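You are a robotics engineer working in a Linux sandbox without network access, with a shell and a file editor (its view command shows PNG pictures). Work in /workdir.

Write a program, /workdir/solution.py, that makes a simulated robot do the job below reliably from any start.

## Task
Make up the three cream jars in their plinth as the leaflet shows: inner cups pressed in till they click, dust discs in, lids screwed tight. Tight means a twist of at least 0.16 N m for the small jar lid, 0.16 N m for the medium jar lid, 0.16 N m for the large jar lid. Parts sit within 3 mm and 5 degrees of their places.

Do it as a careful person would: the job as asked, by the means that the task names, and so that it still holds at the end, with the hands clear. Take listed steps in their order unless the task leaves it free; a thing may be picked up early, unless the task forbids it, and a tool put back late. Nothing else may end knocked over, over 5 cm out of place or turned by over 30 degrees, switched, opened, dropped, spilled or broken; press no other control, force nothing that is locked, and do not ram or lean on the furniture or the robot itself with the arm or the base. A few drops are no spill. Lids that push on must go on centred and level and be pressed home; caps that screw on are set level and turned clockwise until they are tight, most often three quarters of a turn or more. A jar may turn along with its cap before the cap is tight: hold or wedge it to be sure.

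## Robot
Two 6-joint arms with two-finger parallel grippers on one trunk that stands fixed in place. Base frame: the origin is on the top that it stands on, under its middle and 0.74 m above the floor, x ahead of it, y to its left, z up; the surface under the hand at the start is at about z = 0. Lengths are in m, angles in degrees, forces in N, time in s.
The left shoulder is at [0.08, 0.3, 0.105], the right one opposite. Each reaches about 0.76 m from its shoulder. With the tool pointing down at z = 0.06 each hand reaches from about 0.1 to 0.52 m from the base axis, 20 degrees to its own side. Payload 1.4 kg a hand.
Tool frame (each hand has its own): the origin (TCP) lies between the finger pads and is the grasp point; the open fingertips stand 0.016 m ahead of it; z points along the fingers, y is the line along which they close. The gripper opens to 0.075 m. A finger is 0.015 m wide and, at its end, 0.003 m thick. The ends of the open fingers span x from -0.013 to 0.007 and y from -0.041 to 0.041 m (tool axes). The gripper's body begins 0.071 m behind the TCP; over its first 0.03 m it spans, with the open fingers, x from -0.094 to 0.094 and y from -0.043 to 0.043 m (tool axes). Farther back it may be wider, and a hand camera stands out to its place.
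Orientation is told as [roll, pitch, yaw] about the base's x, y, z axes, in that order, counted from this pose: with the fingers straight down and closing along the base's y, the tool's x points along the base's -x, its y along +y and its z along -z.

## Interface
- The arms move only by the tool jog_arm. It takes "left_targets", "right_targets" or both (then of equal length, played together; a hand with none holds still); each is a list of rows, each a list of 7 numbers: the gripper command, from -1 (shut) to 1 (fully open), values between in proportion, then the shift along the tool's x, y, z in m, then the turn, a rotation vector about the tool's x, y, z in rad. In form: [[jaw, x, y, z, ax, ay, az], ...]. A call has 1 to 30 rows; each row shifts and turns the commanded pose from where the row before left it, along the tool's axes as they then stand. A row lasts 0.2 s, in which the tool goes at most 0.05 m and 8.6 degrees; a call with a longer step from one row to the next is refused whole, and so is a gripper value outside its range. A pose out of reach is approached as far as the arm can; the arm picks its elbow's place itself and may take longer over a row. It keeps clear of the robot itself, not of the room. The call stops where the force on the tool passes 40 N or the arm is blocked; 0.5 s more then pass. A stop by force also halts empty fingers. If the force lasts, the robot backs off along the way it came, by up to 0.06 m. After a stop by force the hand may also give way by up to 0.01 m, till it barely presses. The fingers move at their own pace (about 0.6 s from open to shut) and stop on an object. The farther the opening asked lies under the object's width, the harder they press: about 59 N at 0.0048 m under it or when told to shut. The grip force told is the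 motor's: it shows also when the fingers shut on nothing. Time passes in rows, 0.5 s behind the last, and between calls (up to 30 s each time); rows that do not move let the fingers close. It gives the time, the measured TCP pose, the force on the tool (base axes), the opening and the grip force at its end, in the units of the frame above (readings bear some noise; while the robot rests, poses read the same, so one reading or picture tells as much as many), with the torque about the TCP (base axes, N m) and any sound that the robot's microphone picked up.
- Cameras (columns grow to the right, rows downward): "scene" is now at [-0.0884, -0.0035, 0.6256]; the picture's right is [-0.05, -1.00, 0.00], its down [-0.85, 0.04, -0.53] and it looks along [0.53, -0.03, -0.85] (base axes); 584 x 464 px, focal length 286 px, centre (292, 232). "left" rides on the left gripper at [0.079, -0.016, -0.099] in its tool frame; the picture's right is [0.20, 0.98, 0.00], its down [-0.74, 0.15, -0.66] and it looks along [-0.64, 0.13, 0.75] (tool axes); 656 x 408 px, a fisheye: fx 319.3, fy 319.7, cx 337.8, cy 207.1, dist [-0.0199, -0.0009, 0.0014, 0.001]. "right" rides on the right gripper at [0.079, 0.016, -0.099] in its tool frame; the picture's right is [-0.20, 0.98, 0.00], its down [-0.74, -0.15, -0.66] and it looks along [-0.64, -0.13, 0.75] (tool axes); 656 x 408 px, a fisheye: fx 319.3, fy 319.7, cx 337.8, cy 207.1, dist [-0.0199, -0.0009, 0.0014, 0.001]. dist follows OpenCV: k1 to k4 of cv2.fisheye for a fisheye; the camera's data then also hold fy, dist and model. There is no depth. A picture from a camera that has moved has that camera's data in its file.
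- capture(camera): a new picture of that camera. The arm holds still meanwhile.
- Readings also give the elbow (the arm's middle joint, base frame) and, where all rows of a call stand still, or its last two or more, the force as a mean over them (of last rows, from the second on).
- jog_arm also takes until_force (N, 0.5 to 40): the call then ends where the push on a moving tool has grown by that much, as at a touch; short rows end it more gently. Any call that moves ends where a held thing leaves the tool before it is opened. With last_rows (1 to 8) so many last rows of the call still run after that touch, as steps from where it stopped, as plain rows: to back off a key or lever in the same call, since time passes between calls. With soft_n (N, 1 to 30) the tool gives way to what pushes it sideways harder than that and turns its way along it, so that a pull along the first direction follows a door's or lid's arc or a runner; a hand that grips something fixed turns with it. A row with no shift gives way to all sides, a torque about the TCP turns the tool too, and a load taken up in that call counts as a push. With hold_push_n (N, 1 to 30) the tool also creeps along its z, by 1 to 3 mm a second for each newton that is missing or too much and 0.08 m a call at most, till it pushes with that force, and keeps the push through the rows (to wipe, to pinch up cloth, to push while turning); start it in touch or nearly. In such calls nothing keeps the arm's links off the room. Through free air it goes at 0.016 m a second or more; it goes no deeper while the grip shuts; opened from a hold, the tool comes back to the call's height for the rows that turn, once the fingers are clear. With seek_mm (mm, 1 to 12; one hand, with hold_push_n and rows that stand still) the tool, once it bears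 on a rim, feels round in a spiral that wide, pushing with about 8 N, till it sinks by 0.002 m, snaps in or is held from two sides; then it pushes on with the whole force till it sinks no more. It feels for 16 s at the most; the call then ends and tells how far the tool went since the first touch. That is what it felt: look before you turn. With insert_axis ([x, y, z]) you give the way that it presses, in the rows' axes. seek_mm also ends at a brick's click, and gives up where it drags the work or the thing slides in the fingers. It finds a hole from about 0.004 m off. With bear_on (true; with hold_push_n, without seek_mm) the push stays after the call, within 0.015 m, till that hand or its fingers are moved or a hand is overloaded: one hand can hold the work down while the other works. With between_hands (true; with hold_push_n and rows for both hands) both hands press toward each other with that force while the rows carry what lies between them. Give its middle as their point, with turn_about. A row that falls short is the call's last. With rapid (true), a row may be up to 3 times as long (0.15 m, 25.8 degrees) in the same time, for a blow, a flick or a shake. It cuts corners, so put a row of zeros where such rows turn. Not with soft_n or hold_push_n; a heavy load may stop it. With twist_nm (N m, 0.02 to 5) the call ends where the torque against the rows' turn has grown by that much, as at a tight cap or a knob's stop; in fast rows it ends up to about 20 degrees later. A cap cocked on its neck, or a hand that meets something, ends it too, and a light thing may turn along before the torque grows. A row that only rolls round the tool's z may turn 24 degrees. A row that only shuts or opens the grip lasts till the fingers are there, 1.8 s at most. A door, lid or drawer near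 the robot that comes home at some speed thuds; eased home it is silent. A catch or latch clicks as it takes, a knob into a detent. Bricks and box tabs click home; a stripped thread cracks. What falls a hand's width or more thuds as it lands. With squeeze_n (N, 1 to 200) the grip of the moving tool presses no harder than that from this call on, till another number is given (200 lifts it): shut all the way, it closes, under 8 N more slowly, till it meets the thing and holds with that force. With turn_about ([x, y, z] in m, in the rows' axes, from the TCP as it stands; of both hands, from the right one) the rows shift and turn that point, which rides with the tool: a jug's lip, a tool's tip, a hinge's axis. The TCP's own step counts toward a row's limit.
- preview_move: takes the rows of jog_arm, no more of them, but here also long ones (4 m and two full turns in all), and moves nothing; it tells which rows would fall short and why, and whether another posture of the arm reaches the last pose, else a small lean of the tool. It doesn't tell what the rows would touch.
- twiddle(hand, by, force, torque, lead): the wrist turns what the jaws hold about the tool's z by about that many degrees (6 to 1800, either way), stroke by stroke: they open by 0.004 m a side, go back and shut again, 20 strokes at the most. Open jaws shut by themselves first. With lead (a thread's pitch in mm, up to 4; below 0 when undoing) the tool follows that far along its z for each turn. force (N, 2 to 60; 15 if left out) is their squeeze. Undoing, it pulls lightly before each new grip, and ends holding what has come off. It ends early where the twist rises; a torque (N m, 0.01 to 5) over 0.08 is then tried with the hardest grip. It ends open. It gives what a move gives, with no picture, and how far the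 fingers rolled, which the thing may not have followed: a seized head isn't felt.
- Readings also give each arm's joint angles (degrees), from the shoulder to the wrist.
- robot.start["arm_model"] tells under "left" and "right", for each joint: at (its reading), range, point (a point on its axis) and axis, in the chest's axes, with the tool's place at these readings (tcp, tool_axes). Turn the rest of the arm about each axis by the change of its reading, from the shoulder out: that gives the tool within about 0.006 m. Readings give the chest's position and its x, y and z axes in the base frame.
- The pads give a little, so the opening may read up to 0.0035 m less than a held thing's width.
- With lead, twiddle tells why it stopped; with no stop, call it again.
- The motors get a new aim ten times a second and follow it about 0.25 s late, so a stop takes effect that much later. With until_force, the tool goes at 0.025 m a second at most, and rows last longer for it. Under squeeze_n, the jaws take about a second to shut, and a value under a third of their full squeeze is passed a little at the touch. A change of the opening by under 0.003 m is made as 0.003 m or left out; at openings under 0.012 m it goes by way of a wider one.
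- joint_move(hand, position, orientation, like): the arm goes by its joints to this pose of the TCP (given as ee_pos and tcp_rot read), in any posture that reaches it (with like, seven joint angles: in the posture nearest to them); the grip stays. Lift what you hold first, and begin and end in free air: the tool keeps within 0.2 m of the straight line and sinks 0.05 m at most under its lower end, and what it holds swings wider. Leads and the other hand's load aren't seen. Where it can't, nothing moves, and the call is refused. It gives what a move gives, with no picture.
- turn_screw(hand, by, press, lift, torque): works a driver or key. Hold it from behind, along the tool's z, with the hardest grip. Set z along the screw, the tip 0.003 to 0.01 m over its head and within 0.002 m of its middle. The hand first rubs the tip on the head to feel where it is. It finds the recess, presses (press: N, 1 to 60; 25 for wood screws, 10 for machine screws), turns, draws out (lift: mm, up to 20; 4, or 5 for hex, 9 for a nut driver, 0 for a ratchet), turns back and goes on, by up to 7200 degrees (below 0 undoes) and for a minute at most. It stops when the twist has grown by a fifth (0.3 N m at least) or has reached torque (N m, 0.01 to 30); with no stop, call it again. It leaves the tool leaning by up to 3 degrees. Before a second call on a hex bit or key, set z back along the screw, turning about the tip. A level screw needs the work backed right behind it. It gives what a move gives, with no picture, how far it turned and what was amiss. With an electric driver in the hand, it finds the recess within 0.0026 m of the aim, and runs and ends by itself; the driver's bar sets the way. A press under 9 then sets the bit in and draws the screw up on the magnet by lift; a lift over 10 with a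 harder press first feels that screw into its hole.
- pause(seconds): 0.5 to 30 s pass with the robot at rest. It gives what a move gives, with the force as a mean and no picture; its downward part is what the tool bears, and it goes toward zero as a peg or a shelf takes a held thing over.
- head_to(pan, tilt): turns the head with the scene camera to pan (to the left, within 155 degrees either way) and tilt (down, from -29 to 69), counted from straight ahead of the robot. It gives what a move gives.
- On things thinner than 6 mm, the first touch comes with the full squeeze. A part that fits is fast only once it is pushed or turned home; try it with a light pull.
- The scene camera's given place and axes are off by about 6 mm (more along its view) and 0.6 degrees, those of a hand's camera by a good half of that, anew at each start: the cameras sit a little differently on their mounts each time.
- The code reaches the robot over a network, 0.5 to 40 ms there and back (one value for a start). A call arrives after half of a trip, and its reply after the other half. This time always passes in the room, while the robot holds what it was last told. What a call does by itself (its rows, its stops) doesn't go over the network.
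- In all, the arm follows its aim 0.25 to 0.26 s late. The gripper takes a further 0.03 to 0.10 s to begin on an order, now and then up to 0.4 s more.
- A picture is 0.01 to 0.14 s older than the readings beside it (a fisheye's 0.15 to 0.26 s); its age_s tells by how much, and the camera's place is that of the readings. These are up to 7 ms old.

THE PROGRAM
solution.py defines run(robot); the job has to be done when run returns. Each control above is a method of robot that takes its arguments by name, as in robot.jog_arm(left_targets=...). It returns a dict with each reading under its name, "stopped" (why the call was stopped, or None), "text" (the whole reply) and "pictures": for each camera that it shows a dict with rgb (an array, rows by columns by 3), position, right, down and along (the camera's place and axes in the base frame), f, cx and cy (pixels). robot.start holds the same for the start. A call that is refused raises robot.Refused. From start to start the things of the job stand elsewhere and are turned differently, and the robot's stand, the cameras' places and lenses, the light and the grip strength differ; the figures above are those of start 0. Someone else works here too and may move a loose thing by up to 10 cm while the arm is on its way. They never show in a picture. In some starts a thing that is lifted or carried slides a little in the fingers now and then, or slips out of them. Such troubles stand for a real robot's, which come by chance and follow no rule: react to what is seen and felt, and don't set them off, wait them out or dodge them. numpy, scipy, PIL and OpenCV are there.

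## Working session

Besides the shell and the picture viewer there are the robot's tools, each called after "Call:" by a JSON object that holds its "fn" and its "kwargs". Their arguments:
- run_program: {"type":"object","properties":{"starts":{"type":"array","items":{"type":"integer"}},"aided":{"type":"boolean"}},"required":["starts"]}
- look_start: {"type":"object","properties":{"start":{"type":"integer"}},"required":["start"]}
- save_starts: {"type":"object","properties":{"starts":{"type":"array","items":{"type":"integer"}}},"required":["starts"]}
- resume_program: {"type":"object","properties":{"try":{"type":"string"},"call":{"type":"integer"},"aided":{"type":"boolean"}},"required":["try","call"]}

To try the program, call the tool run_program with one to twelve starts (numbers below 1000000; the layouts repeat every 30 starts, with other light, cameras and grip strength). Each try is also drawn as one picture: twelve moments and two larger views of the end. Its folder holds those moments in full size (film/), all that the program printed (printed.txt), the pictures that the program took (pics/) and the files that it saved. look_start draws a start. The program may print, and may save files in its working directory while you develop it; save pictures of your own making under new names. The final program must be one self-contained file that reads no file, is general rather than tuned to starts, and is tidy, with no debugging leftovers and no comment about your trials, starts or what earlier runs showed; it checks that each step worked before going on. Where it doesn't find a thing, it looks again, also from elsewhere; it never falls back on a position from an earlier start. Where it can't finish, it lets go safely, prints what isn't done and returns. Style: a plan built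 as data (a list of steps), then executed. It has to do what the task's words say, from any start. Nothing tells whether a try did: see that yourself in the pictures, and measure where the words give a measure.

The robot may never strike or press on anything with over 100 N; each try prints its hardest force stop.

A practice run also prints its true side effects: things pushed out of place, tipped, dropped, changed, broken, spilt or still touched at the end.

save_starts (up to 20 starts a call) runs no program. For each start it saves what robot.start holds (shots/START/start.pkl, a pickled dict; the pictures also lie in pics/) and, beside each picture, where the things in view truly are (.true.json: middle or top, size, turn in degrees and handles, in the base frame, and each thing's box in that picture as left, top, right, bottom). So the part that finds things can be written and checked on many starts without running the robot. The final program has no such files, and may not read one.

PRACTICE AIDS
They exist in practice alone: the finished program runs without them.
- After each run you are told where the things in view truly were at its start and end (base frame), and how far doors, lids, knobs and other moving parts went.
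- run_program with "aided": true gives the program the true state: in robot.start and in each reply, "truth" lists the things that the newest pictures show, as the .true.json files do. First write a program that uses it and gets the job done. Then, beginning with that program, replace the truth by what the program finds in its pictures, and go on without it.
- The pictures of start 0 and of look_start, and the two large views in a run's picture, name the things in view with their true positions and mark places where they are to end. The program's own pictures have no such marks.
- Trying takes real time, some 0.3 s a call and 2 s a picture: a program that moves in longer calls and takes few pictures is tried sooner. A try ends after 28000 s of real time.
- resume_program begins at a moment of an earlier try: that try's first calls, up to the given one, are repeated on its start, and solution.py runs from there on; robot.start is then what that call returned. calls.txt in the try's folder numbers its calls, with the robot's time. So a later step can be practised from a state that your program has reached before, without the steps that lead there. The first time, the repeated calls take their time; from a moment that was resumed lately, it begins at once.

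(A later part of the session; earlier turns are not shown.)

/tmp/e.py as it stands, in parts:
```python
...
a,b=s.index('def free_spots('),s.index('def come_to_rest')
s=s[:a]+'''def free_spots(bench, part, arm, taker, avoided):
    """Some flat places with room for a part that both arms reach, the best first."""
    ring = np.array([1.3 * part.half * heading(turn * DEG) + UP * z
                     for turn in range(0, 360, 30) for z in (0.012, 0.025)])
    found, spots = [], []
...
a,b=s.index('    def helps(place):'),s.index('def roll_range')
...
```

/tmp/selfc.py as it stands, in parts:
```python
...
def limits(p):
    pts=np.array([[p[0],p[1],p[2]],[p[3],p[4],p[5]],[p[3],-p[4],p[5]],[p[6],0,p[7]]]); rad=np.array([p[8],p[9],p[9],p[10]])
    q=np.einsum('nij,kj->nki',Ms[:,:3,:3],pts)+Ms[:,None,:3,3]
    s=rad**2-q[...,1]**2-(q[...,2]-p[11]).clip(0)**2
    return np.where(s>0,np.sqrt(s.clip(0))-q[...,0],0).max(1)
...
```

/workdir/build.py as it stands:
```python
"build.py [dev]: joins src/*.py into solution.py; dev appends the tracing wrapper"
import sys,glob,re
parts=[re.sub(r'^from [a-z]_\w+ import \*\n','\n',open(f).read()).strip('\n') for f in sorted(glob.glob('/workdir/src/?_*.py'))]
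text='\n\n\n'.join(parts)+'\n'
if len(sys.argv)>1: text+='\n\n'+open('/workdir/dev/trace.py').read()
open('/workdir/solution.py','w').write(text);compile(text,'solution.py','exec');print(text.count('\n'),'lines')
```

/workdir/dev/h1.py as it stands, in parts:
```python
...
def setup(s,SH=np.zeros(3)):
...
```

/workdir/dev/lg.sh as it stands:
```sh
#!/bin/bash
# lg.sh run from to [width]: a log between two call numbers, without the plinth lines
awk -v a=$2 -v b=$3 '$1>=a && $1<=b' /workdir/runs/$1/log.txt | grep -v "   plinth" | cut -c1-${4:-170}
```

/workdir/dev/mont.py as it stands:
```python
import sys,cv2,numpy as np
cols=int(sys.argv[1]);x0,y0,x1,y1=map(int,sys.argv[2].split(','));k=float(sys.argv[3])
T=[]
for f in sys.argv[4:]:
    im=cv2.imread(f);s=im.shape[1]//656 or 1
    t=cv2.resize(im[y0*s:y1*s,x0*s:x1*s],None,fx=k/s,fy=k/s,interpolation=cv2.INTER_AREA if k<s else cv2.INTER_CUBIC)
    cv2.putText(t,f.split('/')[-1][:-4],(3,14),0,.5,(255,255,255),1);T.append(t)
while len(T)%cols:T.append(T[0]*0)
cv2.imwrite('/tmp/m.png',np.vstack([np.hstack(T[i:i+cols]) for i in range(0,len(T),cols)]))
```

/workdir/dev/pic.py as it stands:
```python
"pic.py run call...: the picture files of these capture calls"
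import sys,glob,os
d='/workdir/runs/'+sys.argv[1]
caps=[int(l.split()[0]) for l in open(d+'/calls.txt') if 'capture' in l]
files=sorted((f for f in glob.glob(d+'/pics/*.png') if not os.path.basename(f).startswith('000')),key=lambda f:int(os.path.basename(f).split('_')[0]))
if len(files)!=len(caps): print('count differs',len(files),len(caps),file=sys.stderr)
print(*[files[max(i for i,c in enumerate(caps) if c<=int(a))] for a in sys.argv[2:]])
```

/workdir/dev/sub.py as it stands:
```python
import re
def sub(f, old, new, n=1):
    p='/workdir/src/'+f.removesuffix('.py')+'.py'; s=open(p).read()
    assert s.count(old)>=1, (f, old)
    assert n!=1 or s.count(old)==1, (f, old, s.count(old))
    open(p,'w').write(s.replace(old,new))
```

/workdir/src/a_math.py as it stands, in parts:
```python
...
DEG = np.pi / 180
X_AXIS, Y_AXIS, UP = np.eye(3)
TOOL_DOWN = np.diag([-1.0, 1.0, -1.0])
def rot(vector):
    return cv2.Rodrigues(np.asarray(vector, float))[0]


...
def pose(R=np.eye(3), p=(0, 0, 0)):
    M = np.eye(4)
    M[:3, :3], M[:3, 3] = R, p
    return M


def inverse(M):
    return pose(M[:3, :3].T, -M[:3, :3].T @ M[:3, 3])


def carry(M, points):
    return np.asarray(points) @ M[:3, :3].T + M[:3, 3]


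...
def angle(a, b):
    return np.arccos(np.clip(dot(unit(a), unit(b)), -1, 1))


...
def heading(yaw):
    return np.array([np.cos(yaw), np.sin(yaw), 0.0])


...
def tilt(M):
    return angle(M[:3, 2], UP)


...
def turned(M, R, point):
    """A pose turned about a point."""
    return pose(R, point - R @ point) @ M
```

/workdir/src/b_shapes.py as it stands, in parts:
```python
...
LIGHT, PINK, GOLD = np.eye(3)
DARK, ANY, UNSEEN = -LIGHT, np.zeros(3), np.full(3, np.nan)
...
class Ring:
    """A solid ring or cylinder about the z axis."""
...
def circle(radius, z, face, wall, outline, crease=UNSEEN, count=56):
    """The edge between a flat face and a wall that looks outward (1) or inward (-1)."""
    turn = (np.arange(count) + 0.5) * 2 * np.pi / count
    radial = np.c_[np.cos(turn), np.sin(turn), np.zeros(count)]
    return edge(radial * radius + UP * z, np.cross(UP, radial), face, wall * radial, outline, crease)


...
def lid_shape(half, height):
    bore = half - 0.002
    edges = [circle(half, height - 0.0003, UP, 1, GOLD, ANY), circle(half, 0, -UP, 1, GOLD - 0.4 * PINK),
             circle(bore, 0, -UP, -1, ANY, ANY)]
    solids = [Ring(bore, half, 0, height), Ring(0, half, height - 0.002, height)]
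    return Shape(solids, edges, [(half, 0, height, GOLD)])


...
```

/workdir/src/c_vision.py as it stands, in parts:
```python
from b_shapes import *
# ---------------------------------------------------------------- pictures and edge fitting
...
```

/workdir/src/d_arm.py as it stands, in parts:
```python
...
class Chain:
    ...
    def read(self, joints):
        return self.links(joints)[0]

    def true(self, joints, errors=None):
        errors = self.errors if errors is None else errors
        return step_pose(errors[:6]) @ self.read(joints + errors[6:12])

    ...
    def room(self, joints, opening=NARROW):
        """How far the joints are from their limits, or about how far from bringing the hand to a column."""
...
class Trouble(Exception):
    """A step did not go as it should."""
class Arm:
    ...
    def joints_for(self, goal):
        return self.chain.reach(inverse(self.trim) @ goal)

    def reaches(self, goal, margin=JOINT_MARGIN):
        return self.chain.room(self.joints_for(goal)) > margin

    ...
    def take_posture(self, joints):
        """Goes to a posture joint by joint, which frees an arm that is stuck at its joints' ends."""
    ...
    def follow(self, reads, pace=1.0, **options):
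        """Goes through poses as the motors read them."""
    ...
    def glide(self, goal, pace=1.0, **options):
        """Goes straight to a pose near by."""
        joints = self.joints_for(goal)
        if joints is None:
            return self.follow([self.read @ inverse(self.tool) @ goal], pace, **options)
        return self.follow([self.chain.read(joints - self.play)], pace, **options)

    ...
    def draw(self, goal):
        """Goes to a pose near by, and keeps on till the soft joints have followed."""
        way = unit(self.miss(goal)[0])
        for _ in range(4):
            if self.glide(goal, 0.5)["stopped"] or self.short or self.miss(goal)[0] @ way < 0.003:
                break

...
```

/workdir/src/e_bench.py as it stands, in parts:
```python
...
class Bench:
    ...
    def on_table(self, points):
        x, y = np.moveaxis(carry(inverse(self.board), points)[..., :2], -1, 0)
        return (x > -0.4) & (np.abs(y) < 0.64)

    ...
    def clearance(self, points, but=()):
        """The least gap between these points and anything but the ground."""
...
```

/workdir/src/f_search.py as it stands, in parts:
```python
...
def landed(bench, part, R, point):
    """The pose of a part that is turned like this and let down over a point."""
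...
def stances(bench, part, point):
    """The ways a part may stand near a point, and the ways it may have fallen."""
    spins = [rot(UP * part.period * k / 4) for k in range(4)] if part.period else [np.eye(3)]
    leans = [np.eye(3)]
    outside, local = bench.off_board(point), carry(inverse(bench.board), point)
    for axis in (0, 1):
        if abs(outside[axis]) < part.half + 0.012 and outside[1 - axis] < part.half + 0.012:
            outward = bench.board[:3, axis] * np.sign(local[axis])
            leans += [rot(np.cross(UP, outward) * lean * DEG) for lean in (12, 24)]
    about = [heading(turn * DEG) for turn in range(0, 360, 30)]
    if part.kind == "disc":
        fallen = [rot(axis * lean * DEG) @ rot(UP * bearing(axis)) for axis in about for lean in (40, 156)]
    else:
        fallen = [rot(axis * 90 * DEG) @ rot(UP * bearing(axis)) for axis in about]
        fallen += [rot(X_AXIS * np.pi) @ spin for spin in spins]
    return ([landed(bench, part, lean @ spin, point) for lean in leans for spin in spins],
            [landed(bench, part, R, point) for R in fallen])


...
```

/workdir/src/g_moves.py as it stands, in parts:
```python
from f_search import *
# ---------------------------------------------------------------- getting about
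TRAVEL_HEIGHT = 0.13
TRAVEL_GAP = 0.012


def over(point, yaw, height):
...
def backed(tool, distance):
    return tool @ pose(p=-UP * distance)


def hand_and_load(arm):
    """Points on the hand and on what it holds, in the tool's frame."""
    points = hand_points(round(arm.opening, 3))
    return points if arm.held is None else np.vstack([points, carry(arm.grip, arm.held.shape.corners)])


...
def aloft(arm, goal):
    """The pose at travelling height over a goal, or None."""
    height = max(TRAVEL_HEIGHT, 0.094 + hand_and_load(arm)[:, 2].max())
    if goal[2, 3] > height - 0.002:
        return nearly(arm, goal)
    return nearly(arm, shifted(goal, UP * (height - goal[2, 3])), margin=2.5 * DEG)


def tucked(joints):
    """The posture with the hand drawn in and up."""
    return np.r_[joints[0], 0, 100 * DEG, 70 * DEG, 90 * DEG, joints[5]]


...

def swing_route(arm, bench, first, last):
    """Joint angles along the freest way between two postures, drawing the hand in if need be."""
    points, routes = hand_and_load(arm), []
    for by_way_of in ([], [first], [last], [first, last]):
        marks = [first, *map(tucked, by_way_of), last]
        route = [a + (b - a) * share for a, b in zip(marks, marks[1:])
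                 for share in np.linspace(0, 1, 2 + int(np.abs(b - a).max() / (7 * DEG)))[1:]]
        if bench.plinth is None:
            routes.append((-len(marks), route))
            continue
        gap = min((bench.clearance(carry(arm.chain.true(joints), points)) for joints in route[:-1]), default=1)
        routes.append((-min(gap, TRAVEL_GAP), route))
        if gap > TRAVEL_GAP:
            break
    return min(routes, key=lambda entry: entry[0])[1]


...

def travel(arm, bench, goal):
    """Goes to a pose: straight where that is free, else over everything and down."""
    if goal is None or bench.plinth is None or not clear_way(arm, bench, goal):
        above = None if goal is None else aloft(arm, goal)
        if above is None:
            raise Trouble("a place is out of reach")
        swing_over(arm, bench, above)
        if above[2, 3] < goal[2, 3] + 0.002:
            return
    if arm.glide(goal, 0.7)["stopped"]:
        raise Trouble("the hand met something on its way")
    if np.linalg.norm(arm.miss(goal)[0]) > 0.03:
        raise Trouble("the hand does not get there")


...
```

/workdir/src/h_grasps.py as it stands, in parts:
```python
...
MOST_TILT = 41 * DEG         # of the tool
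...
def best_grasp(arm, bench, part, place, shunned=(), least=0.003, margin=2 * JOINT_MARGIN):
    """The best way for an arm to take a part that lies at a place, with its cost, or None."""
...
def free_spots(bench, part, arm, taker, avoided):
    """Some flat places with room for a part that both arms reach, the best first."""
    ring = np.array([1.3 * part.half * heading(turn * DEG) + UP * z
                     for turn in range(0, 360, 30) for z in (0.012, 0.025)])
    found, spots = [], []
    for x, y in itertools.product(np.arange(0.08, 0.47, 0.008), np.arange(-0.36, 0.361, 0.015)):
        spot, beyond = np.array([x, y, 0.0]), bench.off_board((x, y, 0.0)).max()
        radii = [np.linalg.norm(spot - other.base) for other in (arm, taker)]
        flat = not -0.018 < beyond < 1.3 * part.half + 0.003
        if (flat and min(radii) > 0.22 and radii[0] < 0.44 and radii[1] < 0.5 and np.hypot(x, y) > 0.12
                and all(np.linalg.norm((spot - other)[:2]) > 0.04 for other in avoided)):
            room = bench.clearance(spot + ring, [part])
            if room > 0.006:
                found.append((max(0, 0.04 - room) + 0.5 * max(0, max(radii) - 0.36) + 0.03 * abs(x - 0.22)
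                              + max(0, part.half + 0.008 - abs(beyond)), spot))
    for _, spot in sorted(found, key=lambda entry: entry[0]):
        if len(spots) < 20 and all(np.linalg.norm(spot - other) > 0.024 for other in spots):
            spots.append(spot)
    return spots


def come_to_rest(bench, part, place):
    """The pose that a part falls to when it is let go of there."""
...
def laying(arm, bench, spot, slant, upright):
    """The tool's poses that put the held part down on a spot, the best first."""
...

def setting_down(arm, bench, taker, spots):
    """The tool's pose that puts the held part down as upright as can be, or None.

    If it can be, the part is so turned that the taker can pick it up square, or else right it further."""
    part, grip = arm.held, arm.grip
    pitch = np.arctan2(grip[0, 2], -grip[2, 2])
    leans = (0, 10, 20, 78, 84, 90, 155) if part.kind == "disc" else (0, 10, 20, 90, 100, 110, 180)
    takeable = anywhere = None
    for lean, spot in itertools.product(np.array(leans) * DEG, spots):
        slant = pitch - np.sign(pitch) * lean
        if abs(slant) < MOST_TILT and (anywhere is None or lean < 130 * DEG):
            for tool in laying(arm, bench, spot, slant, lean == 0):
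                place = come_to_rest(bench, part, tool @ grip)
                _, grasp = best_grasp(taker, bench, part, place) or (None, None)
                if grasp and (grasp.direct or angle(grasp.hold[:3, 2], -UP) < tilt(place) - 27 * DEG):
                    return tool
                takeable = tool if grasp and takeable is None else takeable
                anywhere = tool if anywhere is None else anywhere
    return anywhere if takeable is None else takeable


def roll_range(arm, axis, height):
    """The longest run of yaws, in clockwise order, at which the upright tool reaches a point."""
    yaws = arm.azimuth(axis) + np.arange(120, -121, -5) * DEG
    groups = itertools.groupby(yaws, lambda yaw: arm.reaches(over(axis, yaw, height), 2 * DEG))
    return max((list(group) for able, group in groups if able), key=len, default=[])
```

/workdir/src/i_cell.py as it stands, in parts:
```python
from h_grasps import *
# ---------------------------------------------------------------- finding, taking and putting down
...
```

```bash
cd /workdir && F='unsettled\|  jar s\|lined\|released\|push \|eased'; bash dev/lg.sh 028_start24 508 548 230 | grep -v "$F" | head -24; echo; n=$(grep "DROPPED.*disc" runs/028_start0/log.txt | cut -d' ' -f1); bash dev/lg.sh 028_start0 $n $((n+150)) 200 | grep -v "$F" | grep -B7 -A3 "robot's body\|its end" | head -24
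```

```text
508 621   shut r p[ 91.2 -59.4  25.7] ff6.7 q6 -67 room 13 F[0.74, -1.72, 5.23] M0.02 w34.3
512 624   grip True s0.27/13 [-37.5  -0.    9.5] [57.3  0. ] w34.3
515 627   grip False s0.28/14 [-37.5  -0.    9.5] [57.3  0. ] w34.3
515 627   survey ['sdisc'] none []
523 634   set down r p[ 86.6 -81.4  79.7] ff0.1 q6 -53 room 18 F[0.9, -0.4, -2.3] M0.01 w56.2
523 634   choose medium inner cup [104.1 -74.6  20.4] t90 ['right'] ('right', 'pitch 52', 0.057999999999999996)
527 638   survey ['sdisc'] none ['mcup']
529 643  overview medium inner cup [-96.4 -45.3  19.7] t88; small jar lid [ 172.8 -343.7   21. ] t2; medium jar lid [ 356.  -346.5   21.7] t4; large jar lid [ 470.2 -343.4   13.5] t4
529 643   choose medium inner cup [-96.4 -45.3  19.7] t88 ['right'] ('right', 'pitch 52', 0.057999999999999996)
531 655    ! jog_arm  ["rightow 15 (row 15: the arm would meet the robot's body; short by 0.013 m and 4.0 degrees)"] {}
535 665   choose medium inner cup [-96.4 -45.3  19.7] t88 ['right'] ('right', 'pitch 52', 0.057999999999999996)
537 675    ! jog_arm  ["rightow 15 (row 15: the arm would meet the robot's body; short by 0.012 m and 3.0 degrees)"] {}
541 686   choose medium inner cup [-96.4 -45.3  19.7] t88 ['right'] ('right', 'pitch 52', 0.057999999999999996)
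543 696    ! jog_arm  ["rightow 15 (row 15: the arm would meet the robot's body; short by 0.013 m and 4.0 degrees)"] {}
544 697   POSTURE r p[ 81.3 -23.6 138.8] ff0.0 q6 41 room 9 F[0.4, 1.7, 1.0] M0.05 w74.9 [ 0.   0.7 -0.3  0.2  0.3  0. ]
545 698    ! jog_arm  ["right row 2 (row 2: the arm would meet the robot's body; short by 0.015 m and 4.0 degrees)"] {}
546 698   POSTURE r p[ 81.3 -23.6 139.3] ff0.0 q6 41 room 9 F[0.1, 1.4, 0.5] M0.03 w74.9 [-0.1  0.5 -0.2  0.1  0.3  0.1]
547 699    ! jog_arm  ["right row 2 (row 2: the arm would meet the robot's body; short by 0.014 m and 4.0 degrees)"] {}

773 1005   choose small dust disc [  37.6 -179.1    8.4] t4 ['left'] ('right', 'pitch 0', 0.020499999999999997)
777 1018   survey ['sdisc'] none []
777 1018   choose small dust disc [  34.8 -181.5    6.4] t1 ['left'] ('left', 'pitch 0', 0.020499999999999997)
777 1018   choose small dust disc [  34.8 -181.5    6.4] t1 ['left'] ('left', 'pitch 0', 0.020499999999999997)
781 1042    ! jog_arm  ['left : row 17 (row 17: the arm would meet the other arm; short by 0.013 m and 3.0 degrees)'] {}
784 1044   survey ['sdisc'] none []
784 1044   choose small dust disc [  35.4 -182.7    6.4] t0 ['left'] ('left', 'pitch 0', 0.020499999999999997)
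786 1048   DISALLOWED left [  35.3 -182.6   23.1] left hand would fall short: row 6 (row 6: the arm would meet the robot's body; short by 0.018 m and 1.0 degrees; another posture of the arm reaches th
786 1048   choose small dust disc [  35.4 -182.7    6.4] t0 ['left'] ('left', 'pitch 16', 0.020499999999999997)
787 1048   DISALLOWED left [  32.8 -181.7   23.9] left hand would fall short: row 5, 6 (row 5: the arm would meet the robot's body; short by 0.004 m and 1.0 degrees; no clear posture reaches the last 
787 1048   choose small dust disc [  35.4 -182.7    6.4] t0 ['left'] ('left', 'pitch 11', 0.020499999999999997)
791 1051   poise True small dust disc [  35.  -183.5    6.8] t1 s0.93/89  TRUE [  30. -178.    8.] t0 y158.0 [0.0, 0.016]
795 1054    ! jog_arm  ["left  row 1 (row 1: the arm would meet the robot's body; short by 0.006 m and 0.0 degrees)"] {'until_force': 10}
796 1054    ! jog_arm  ["left  row 1 (row 1: the arm would meet the robot's body; short by 0.007 m and 0.0 degrees)"] {'until_force': 10}
797 1055    ! jog_arm  ["left  row 1 (row 1: the arm would meet the robot's body; short by 0.006 m and 0.0 degrees)"] {'until_force': 10}
798 1056    ! jog_arm  ["left  row 1 (row 1: the arm would meet the robot's body; short by 0.006 m and 0.0 degrees)"] {'until_force': 10}
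799 1057    ! jog_arm  ["left  row 1 (row 1: the arm would meet the robot's body; short by 0.007 m and 0.0 degrees)"] {'until_force': 10}
800 1058    ! jog_arm  ["left  row 1 (row 1: the arm would meet the robot's body; short by 0.007 m and 0.0 degrees)"] {'until_force': 10}
803 1060   take TROUBLE the fingers met something on the way down
809 1073   choose small dust disc [  35.  -183.5    6.8] t1 ['left'] ('right', 'pitch 8', 0.020499999999999997)
813 1086   survey ['sdisc'] none []
813 1086   choose small dust disc [  34.9 -182.1    6.2] t1 ['left'] ('right', 'pitch 0', 0.020499999999999997)
815 1091   DISALLOWED right [  34.7 -181.9   22.9] right hand would fall short: row 6 (row 6: the arm would meet the robot's body; short by 0.008 m and 0.0 degrees; no clear posture reaches the last p
815 1091   choose small dust disc [  34.9 -182.1    6.2] t1 ['left'] ('right', 'pitch 16', 0.020499999999999997)
```

```bash
cd /workdir && cat > dev/q4.py <<'EOF'
import sys;A=sys.argv;sys.argv=['x','99','0']
exec(open('/workdir/dev/h1.py').read())
np.set_printoptions(precision=1,linewidth=200)
cell=setup(2); b=cell.bench; a=cell.arms[0]; ch=a.chain
print('limits',ch.limits.T/DEG)
for sh,el,wr in ((0,100,70),(-15,115,70),(-25,125,70),(-30,130,70),(-30,128,78),(-35,130,75),(-40,135,75)):
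    j=np.r_[0,sh,el,wr,90,0]*DEG; T=ch.true(j); print(sh,el,wr,'r,z',(T[:3,3]-a.base)[[0,2]]*1e3,'lean',angle(T[:3,2],-UP)/DEG,'room',ch.room(j)/DEG, 'swing',[round(ch.room(np.r_[q*DEG,j[1:]],.075)/DEG) for q in (-130,-110,-90,-60,0,60,100)])
print('tilt 38 towards direction (0 = tips point outward), rows: radius')
for r in (0.14,0.18,0.22,0.26,0.3,0.34,0.38,0.42,0.46,0.5):
    row=''
    for d in range(0,360,15):
        s=0
        for flip in (0,1):
            R=rot(np.cross(heading(d*DEG),UP)*38*DEG)@rot(UP*(d*DEG+np.pi*flip))@TOOL_DOWN
            T=pose(R,a.base+(r,0,0.03)); s+=(1+flip)*(a.reaches(T,3*DEG) and a.reaches(backed(T,.02)))
        row+='.ab#'[s]
    print(r,row)
EOF
OMP_NUM_THREADS=1 python3 dev/q4.py; python3 dev/mont.py 3 260,60,420,240 3 $(python3 dev/pic.py 028_start19 1298) $(python3 dev/pic.py 028_start7 1027) $(python3 dev/pic.py 028_start0 1091)
```

```text
limits [[-173.  -88.   30.  -88.    2. -118.]
 [ 148.  118.  175.   88.  178.  118.]]
0 100 70 r,z [270.9 143.5] lean 10.899001097871963 room 18.0 swing [6, -14, 4, 18, 18, 18, 18]
-15 115 70 r,z [202.7 133.5] lean 10.89900109787193 room 17.97757023586753 swing [10, 2, 9, 18, 18, 18, 18]
-25 125 70 r,z [159.7 117.1] lean 10.89900109787193 room 6.7504327207928 swing [7, 7, 7, 7, 7, 7, 7]
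-30 130 70 r,z [139.4 106.1] lean 10.899001097871963 room 1.4034661175036993 swing [1, 1, 1, 1, 1, 1, 1]
-30 128 78 r,z [113. 116.] lean 4.899001125066129 room 5.795267269541665 swing [6, 6, 6, 6, 6, 6, 6]
-35 130 75 r,z [117.5 115.3] lean 10.89900109787193 room 2.4115673151276384 swing [2, 2, 2, 2, 2, 2, 2]
-40 135 75 r,z [ 99.4 101. ] lean 10.89900109787193 room -1.2818105129556046 swing [-1, -1, -1, -1, -1, -1, -1]
tilt 38 towards direction (0 = tips point outward), rows: radius
0.14 ....a#bbbbbbbbbbbbb##...
0.18 ..a###bbbbbbbbbbbbb###..
0.22 aaa####bbb.....bbb####aa
0.26 aaa####bb.......bb####aa
0.3 aaa####b.........b####aa
0.34 aaaa###b.........b###aaa
0.38 aaaa###...........###aaa
0.42 aaaa###...........###aaa
0.46 aaaa###...........###aaa
0.5 aaaa##.............##aaa
```

View /tmp/m.png

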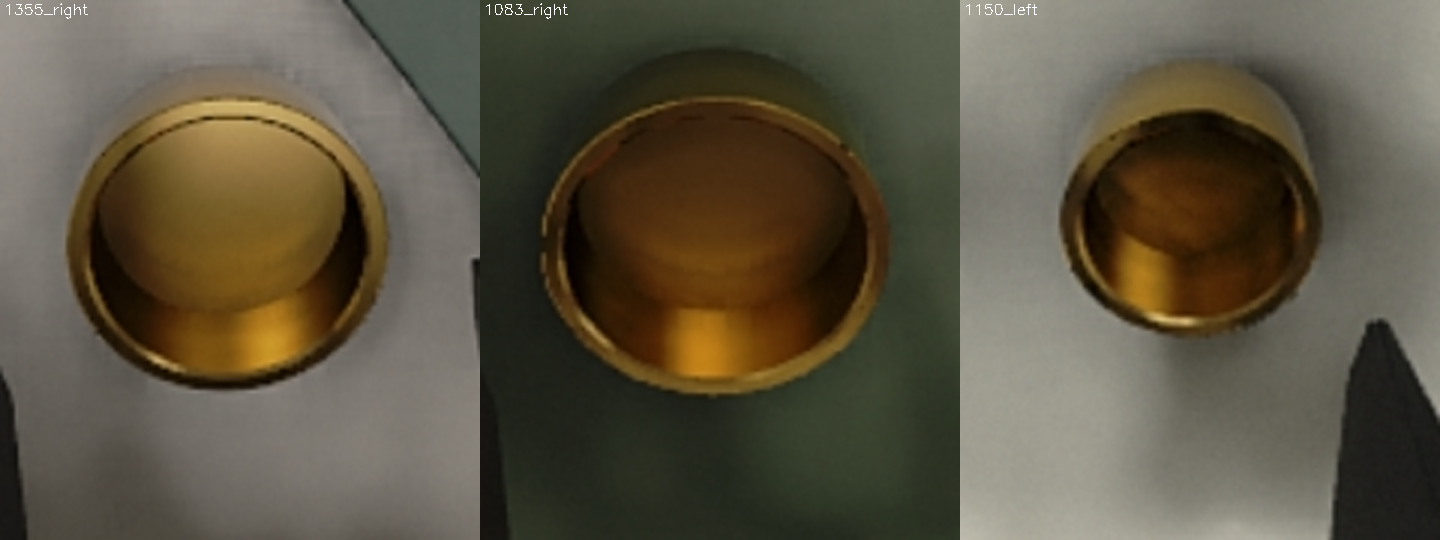

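```bash
cd /workdir && python3 dev/mont.py 2 0,0,584,464 1.2 $(python3 dev/pic.py 028_start24 529) $(python3 dev/pic.py 028_start22 685); cat >> dev/q4.py <<'EOF'
for sh,el,wr in ((-20,112,75),(-25,115,75),(-30,118,78),(-35,120,80),(-35,116,80),(-40,120,82),(-45,122,82)):
    j=np.r_[0,sh,el,wr,90,0]*DEG; T=ch.true(j); print(sh,el,wr,'r,z',(T[:3,3]-a.base)[[0,2]]*1e3,'lean',round(angle(T[:3,2],-UP)/DEG),'room',round(ch.room(j)/DEG), 'swing',[min(round(ch.room(np.r_[q*DEG,j[1:5],r*DEG],.075)/DEG) for q in range(-140,100,10)) for r in (-110,-80,-40,0,40,80,110)])
EOF
OMP_NUM_THREADS=1 python3 dev/q4.py | tail -7
```

```text
-20 112 75 r,z [188.3 161.5] lean 14 room 13 swing [1, 4, 4, 7, 4, 4, 0]
-25 115 75 r,z [173.6 161.5] lean 16 room 13 swing [5, 8, 9, 12, 9, 8, 2]
-30 118 78 r,z [146.7 158.7] lean 15 room 10 swing [8, 10, 10, 10, 10, 10, 7]
-35 120 80 r,z [127.6 158.9] lean 16 room 8 swing [8, 8, 8, 8, 8, 8, 8]
-35 116 80 r,z [138.  177.5] lean 20 room 8 swing [8, 8, 8, 8, 8, 8, 8]
-40 120 82 r,z [114.  166.6] lean 19 room 6 swing [6, 6, 6, 6, 6, 6, 6]
-45 122 82 r,z [104.  164.8] lean 22 room 6 swing [6, 6, 6, 6, 6, 6, 6]
```

View /tmp/m.png

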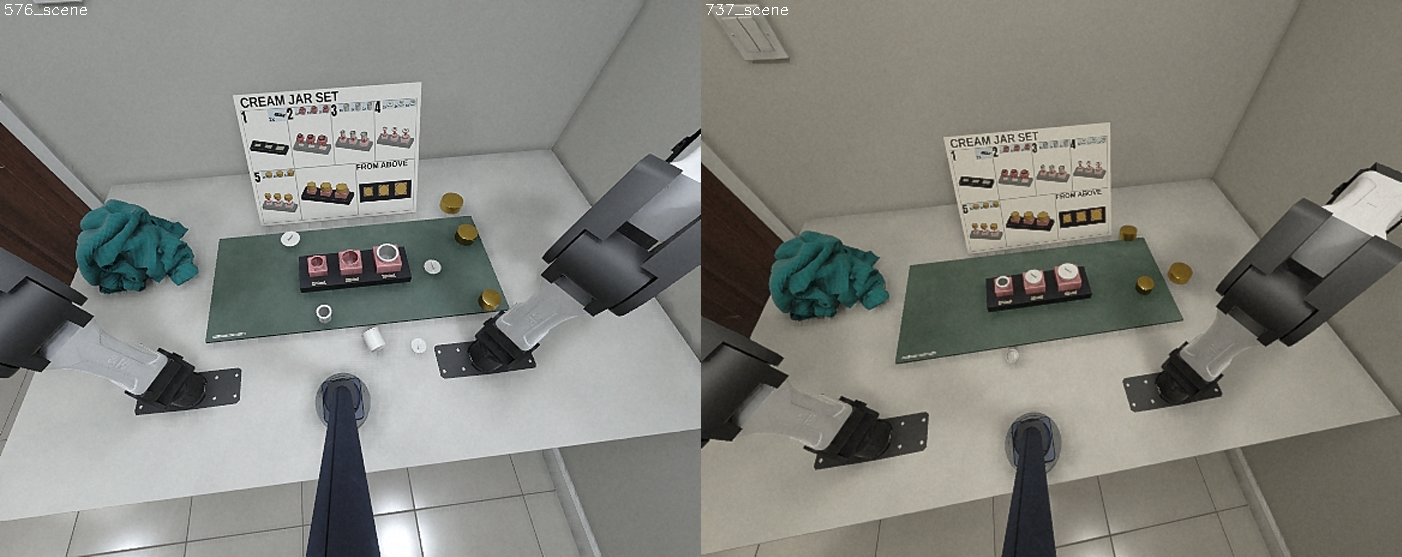

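```bash
cd /workdir && cp -r src bak/src_06 && python3 - <<'EOF'
exec(open('/workdir/dev/sub.py').read())
# the lid's inside
sub('b_shapes','''    bore = half - 0.002
    edges = [circle(half, height - 0.0003, UP, 1, GOLD, ANY), circle(half, 0, -UP, 1, GOLD - 0.4 * PINK),
             circle(bore, 0, -UP, -1, ANY, ANY)]
    solids = [Ring(bore, half, 0, height), Ring(0, half, height - 0.002, height)]''','''    bore, ceiling = half - 0.0035, height - 0.002
    edges = [circle(half, height - 0.0003, UP, 1, GOLD, ANY), circle(half, 0, -UP, 1, GOLD - 0.4 * PINK, ANY),
             circle(bore, 0, -UP, -1, ANY, ANY), circle(bore, ceiling, -UP, -1, UNSEEN, ANY, count=28)]
    solids = [Ring(bore, half, 0, height), Ring(0, half, ceiling, height)]''')
sub('e_bench','''        x, y = np.moveaxis(carry(inverse(self.board), points)[..., :2], -1, 0)
        return (x > -0.4) & (np.abs(y) < 0.64)''','''        return (points[..., 0] > -0.06) & (np.abs(carry(inverse(self.board), points)[..., 1]) < 0.64)''')
# routes
sub('g_moves','''def tucked(joints):
    """The posture with the hand drawn in and up."""
    return np.r_[joints[0], 0, 100 * DEG, 70 * DEG, 90 * DEG, joints[5]]
''','''def tucked(joints, tuck):
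    """The posture with the hand drawn in and up."""
    return np.r_[joints[0], np.radians(tuck), joints[5]]
''')
sub('g_moves','''TRAVEL_GAP = 0.012
''','''TRAVEL_GAP = 0.012
TUCKS = ((0, 100, 70, 90), (-28, 116, 77, 90))      # the middle joints with the hand drawn in, and far in
''')
a=open('/workdir/src/g_moves.py').read()
i,j=a.index('def swing_route('),a.index('def travel(')
a=a[:i]+'''def swing_route(arm, bench, first, last, wary):
    """Joint angles along the freest way between two postures, drawing the hand in if need be."""
    detours = [[]] + [[tucked(end, tuck) for end in ends] for tuck in TUCKS for ends in ([first], [last], [first, last])]
    points, routes = hand_and_load(arm), []
    for by_way_of in detours[-1:] if wary else detours:
        marks = [first, *by_way_of, last]
        route = [a + (b - a) * share for a, b in zip(marks, marks[1:])
                 for share in np.linspace(0, 1, 2 + int(np.abs(b - a).max() / (7 * DEG)))[1:]]
        lacking = [DEG - arm.chain.room(joints, arm.opening) for joints in route[:-1]]
        if bench.plinth is not None:
            lacking += [10 * (TRAVEL_GAP - bench.clearance(carry(arm.chain.true(joints), points)))
                        for joints in route[:-1]]
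        routes.append((np.sum(np.clip(lacking, 0, None) ** 2), route))
        if routes[-1][0] == 0:
            break
    return min(routes, key=lambda entry: entry[0])[1]


def swing_over(arm, bench, goal):
    """Goes up, and over everything to a pose at travelling height."""
    last = arm.joints_for(goal)
    for attempt in range(3):
        if attempt == 2:
            arm.take_posture(tucked(arm.joints, TUCKS[-1]))
        above = aloft(arm, arm.tool)
        first = arm.joints if above is None else arm.joints_for(above)
        route = [first, *swing_route(arm, bench, first, last, attempt > 0)]
        if above is not None and arm.tool[2, 3] < TRAVEL_HEIGHT - 0.03:
            arm.draw(above)
        arm.trim = np.eye(4)
        if arm.follow([arm.chain.read(joints) for joints in route])["stopped"]:
            raise Trouble("the arm met something on its way")
        if np.abs(arm.joints - last).max() < 14 * DEG:
            if np.abs(arm.joints - last).max() > 2 * DEG:
                arm.glide(goal)
            return
    raise Trouble("the arm does not get there")


'''+a[j:]
open('/workdir/src/g_moves.py','w').write(a)
# stances
sub('f_search','''    leans = [np.eye(3)]
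    outside, local''','''    slopes = []
    outside, local''')
sub('f_search','''            outward = bench.board[:3, axis] * np.sign(local[axis])
            leans += [rot(np.cross(UP, outward) * lean * DEG) for lean in (12, 24)]
''','''            slopes.append(np.cross(UP, bench.board[:3, axis]) * np.sign(local[axis]))
''')
sub('f_search','''    return ([landed(bench, part, lean @ spin, point) for lean in leans for spin in spins],
            [landed(bench, part, R, point) for R in fallen])''','''    return [[landed(bench, part, rot(lean) @ R, point) for R in turns
             for lean in [np.zeros(3)] + [slope * degrees * DEG for slope in slopes for degrees in leans]]
            for turns, leans in ((spins, (12, 24)), (fallen, (15,)))]''')
sub('f_search','''        fallen = [rot(axis * 90 * DEG) @''','''        fallen = [rot(axis * (86 if part.kind == "cup" else 90) * DEG) @''')
# spots
sub('h_grasps','''                              + max(0, part.half + 0.008 - abs(beyond)), spot))''','''                              + max(0, part.half + 0.008 - abs(beyond)) + 0.015 * (pale and beyond > 0), spot))''')
sub('h_grasps','''    found, spots = [], []
''','''    found, spots, pale = [], [], part.colour == LIGHT.argmax()
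''')
sub('h_grasps','''    """Some flat places with room for a part that both arms reach, the best first."""''','''    """Some flat places with room for a part that both arms reach, the best first.

    A pale part shows better on the board than beside it."""''')
a=open('/workdir/src/h_grasps.py').read()
i,j=a.index('def setting_down('),a.index('def roll_range(')
a=a[:i]+'''def outlook(taker, bench, part, place):
    """How well an arm can go on with a part at a place.

    0: it can't take it; 1: it can; 2: it can take it square or right it further; 3: even if it rolls a little."""
    def gain(turn):
        _, grasp = best_grasp(taker, bench, part, turned(place, rot(UP * turn), middle)) or (None, None)
        return 0 if grasp is None else 1 + (grasp.direct or angle(grasp.hold[:3, 2], -UP) < tilt(place) - 27 * DEG)

    middle = carry(place, part.shape.middle)
    if (plain := gain(0.0)) < 2:
        return plain
    return 2 + (tilt(place) < 30 * DEG or gain(-20 * DEG) == gain(20 * DEG) == 2)


def setting_down(arm, bench, taker, spots):
    """The tool's pose that puts the held part down as upright as can be, and with the best outlook, or None."""
    part, grip = arm.held, arm.grip
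    pitch = np.arctan2(grip[0, 2], -grip[2, 2])
    best, chosen = -1, None
    for lean in np.radians((0, 10, 20, 78, 84, 90, 155) if part.kind == "disc" else (0, 10, 20, 90, 100, 110, 180)):
        slant = pitch - np.sign(pitch) * lean
        if abs(slant) > MOST_TILT or (best >= 0 and lean > 130 * DEG) or (best >= 2 and lean > 85 * DEG):
            continue
        for tool in itertools.chain.from_iterable(laying(arm, bench, spot, slant, lean == 0) for spot in spots):
            worth = outlook(taker, bench, part, come_to_rest(bench, part, tool @ grip))
            if worth > best:
                best, chosen = worth, tool
            if best == 3:
                return chosen
    return chosen


'''+a[j:]
open('/workdir/src/h_grasps.py','w').write(a)
EOF
python3 build.py; awk 'length>120{print FILENAME":"FNR": "length}' src/*.py
export OMP_NUM_THREADS=1; (timeout 560 python3 dev/h1.py 0 5 f > /tmp/a0 2>&1 & timeout 560 python3 dev/h1.py 1 6 f > /tmp/a1 2>&1; wait); cat /tmp/a0 /tmp/a1 | cut -c1-220 | tr '\n' '|'; (timeout 560 python3 dev/h1.py 0 5 > /tmp/a0 2>&1 & timeout 560 python3 dev/h1.py 1 6 > /tmp/a1 2>&1; wait); cat /tmp/a0 /tmp/a1 | cut -c1-220 | tr '\n' '|'
```

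```text
2247 lines
src/g_moves.py:63: 121
0 2s  |2 5s  |4 4s  |6 1s  |8 4s  |10 1s  |12 2s  scup [90] NO GRASP t90 [446. 282.  24.]|14 1s  |16 3s  |18 6s  |20 4s  |22 5s  |24 5s  |26 2s  |28 5s  |1 2s  |3 2s  |5 3s  |7 0s  |9 3s  |11 6s  |13 3s  |15 7s  |17 5s  |19 5s  |21 2s  |23 2s  |25 6s  |27 3s  |29 7s  |0 4s  |2 4s  |4 3s  |6 4s  |8 4s  |10 4s  |12 4s  |14 4s  |16 4s  |18 4s  |20 4s  |22 6s  mcup r90 >90 r52 >20 r0|24 5s  |26 4s  |28 5s  |1 5s  |3 5s  |5 4s  |7 4s  |9 4s  |11 4s  |13 4s  |15 4s  |17 4s  |19 4s  scup l90 >90 l52 >20 l0|21 4s  |23 3s  |25 3s  |27 4s  |29 5s  |
```

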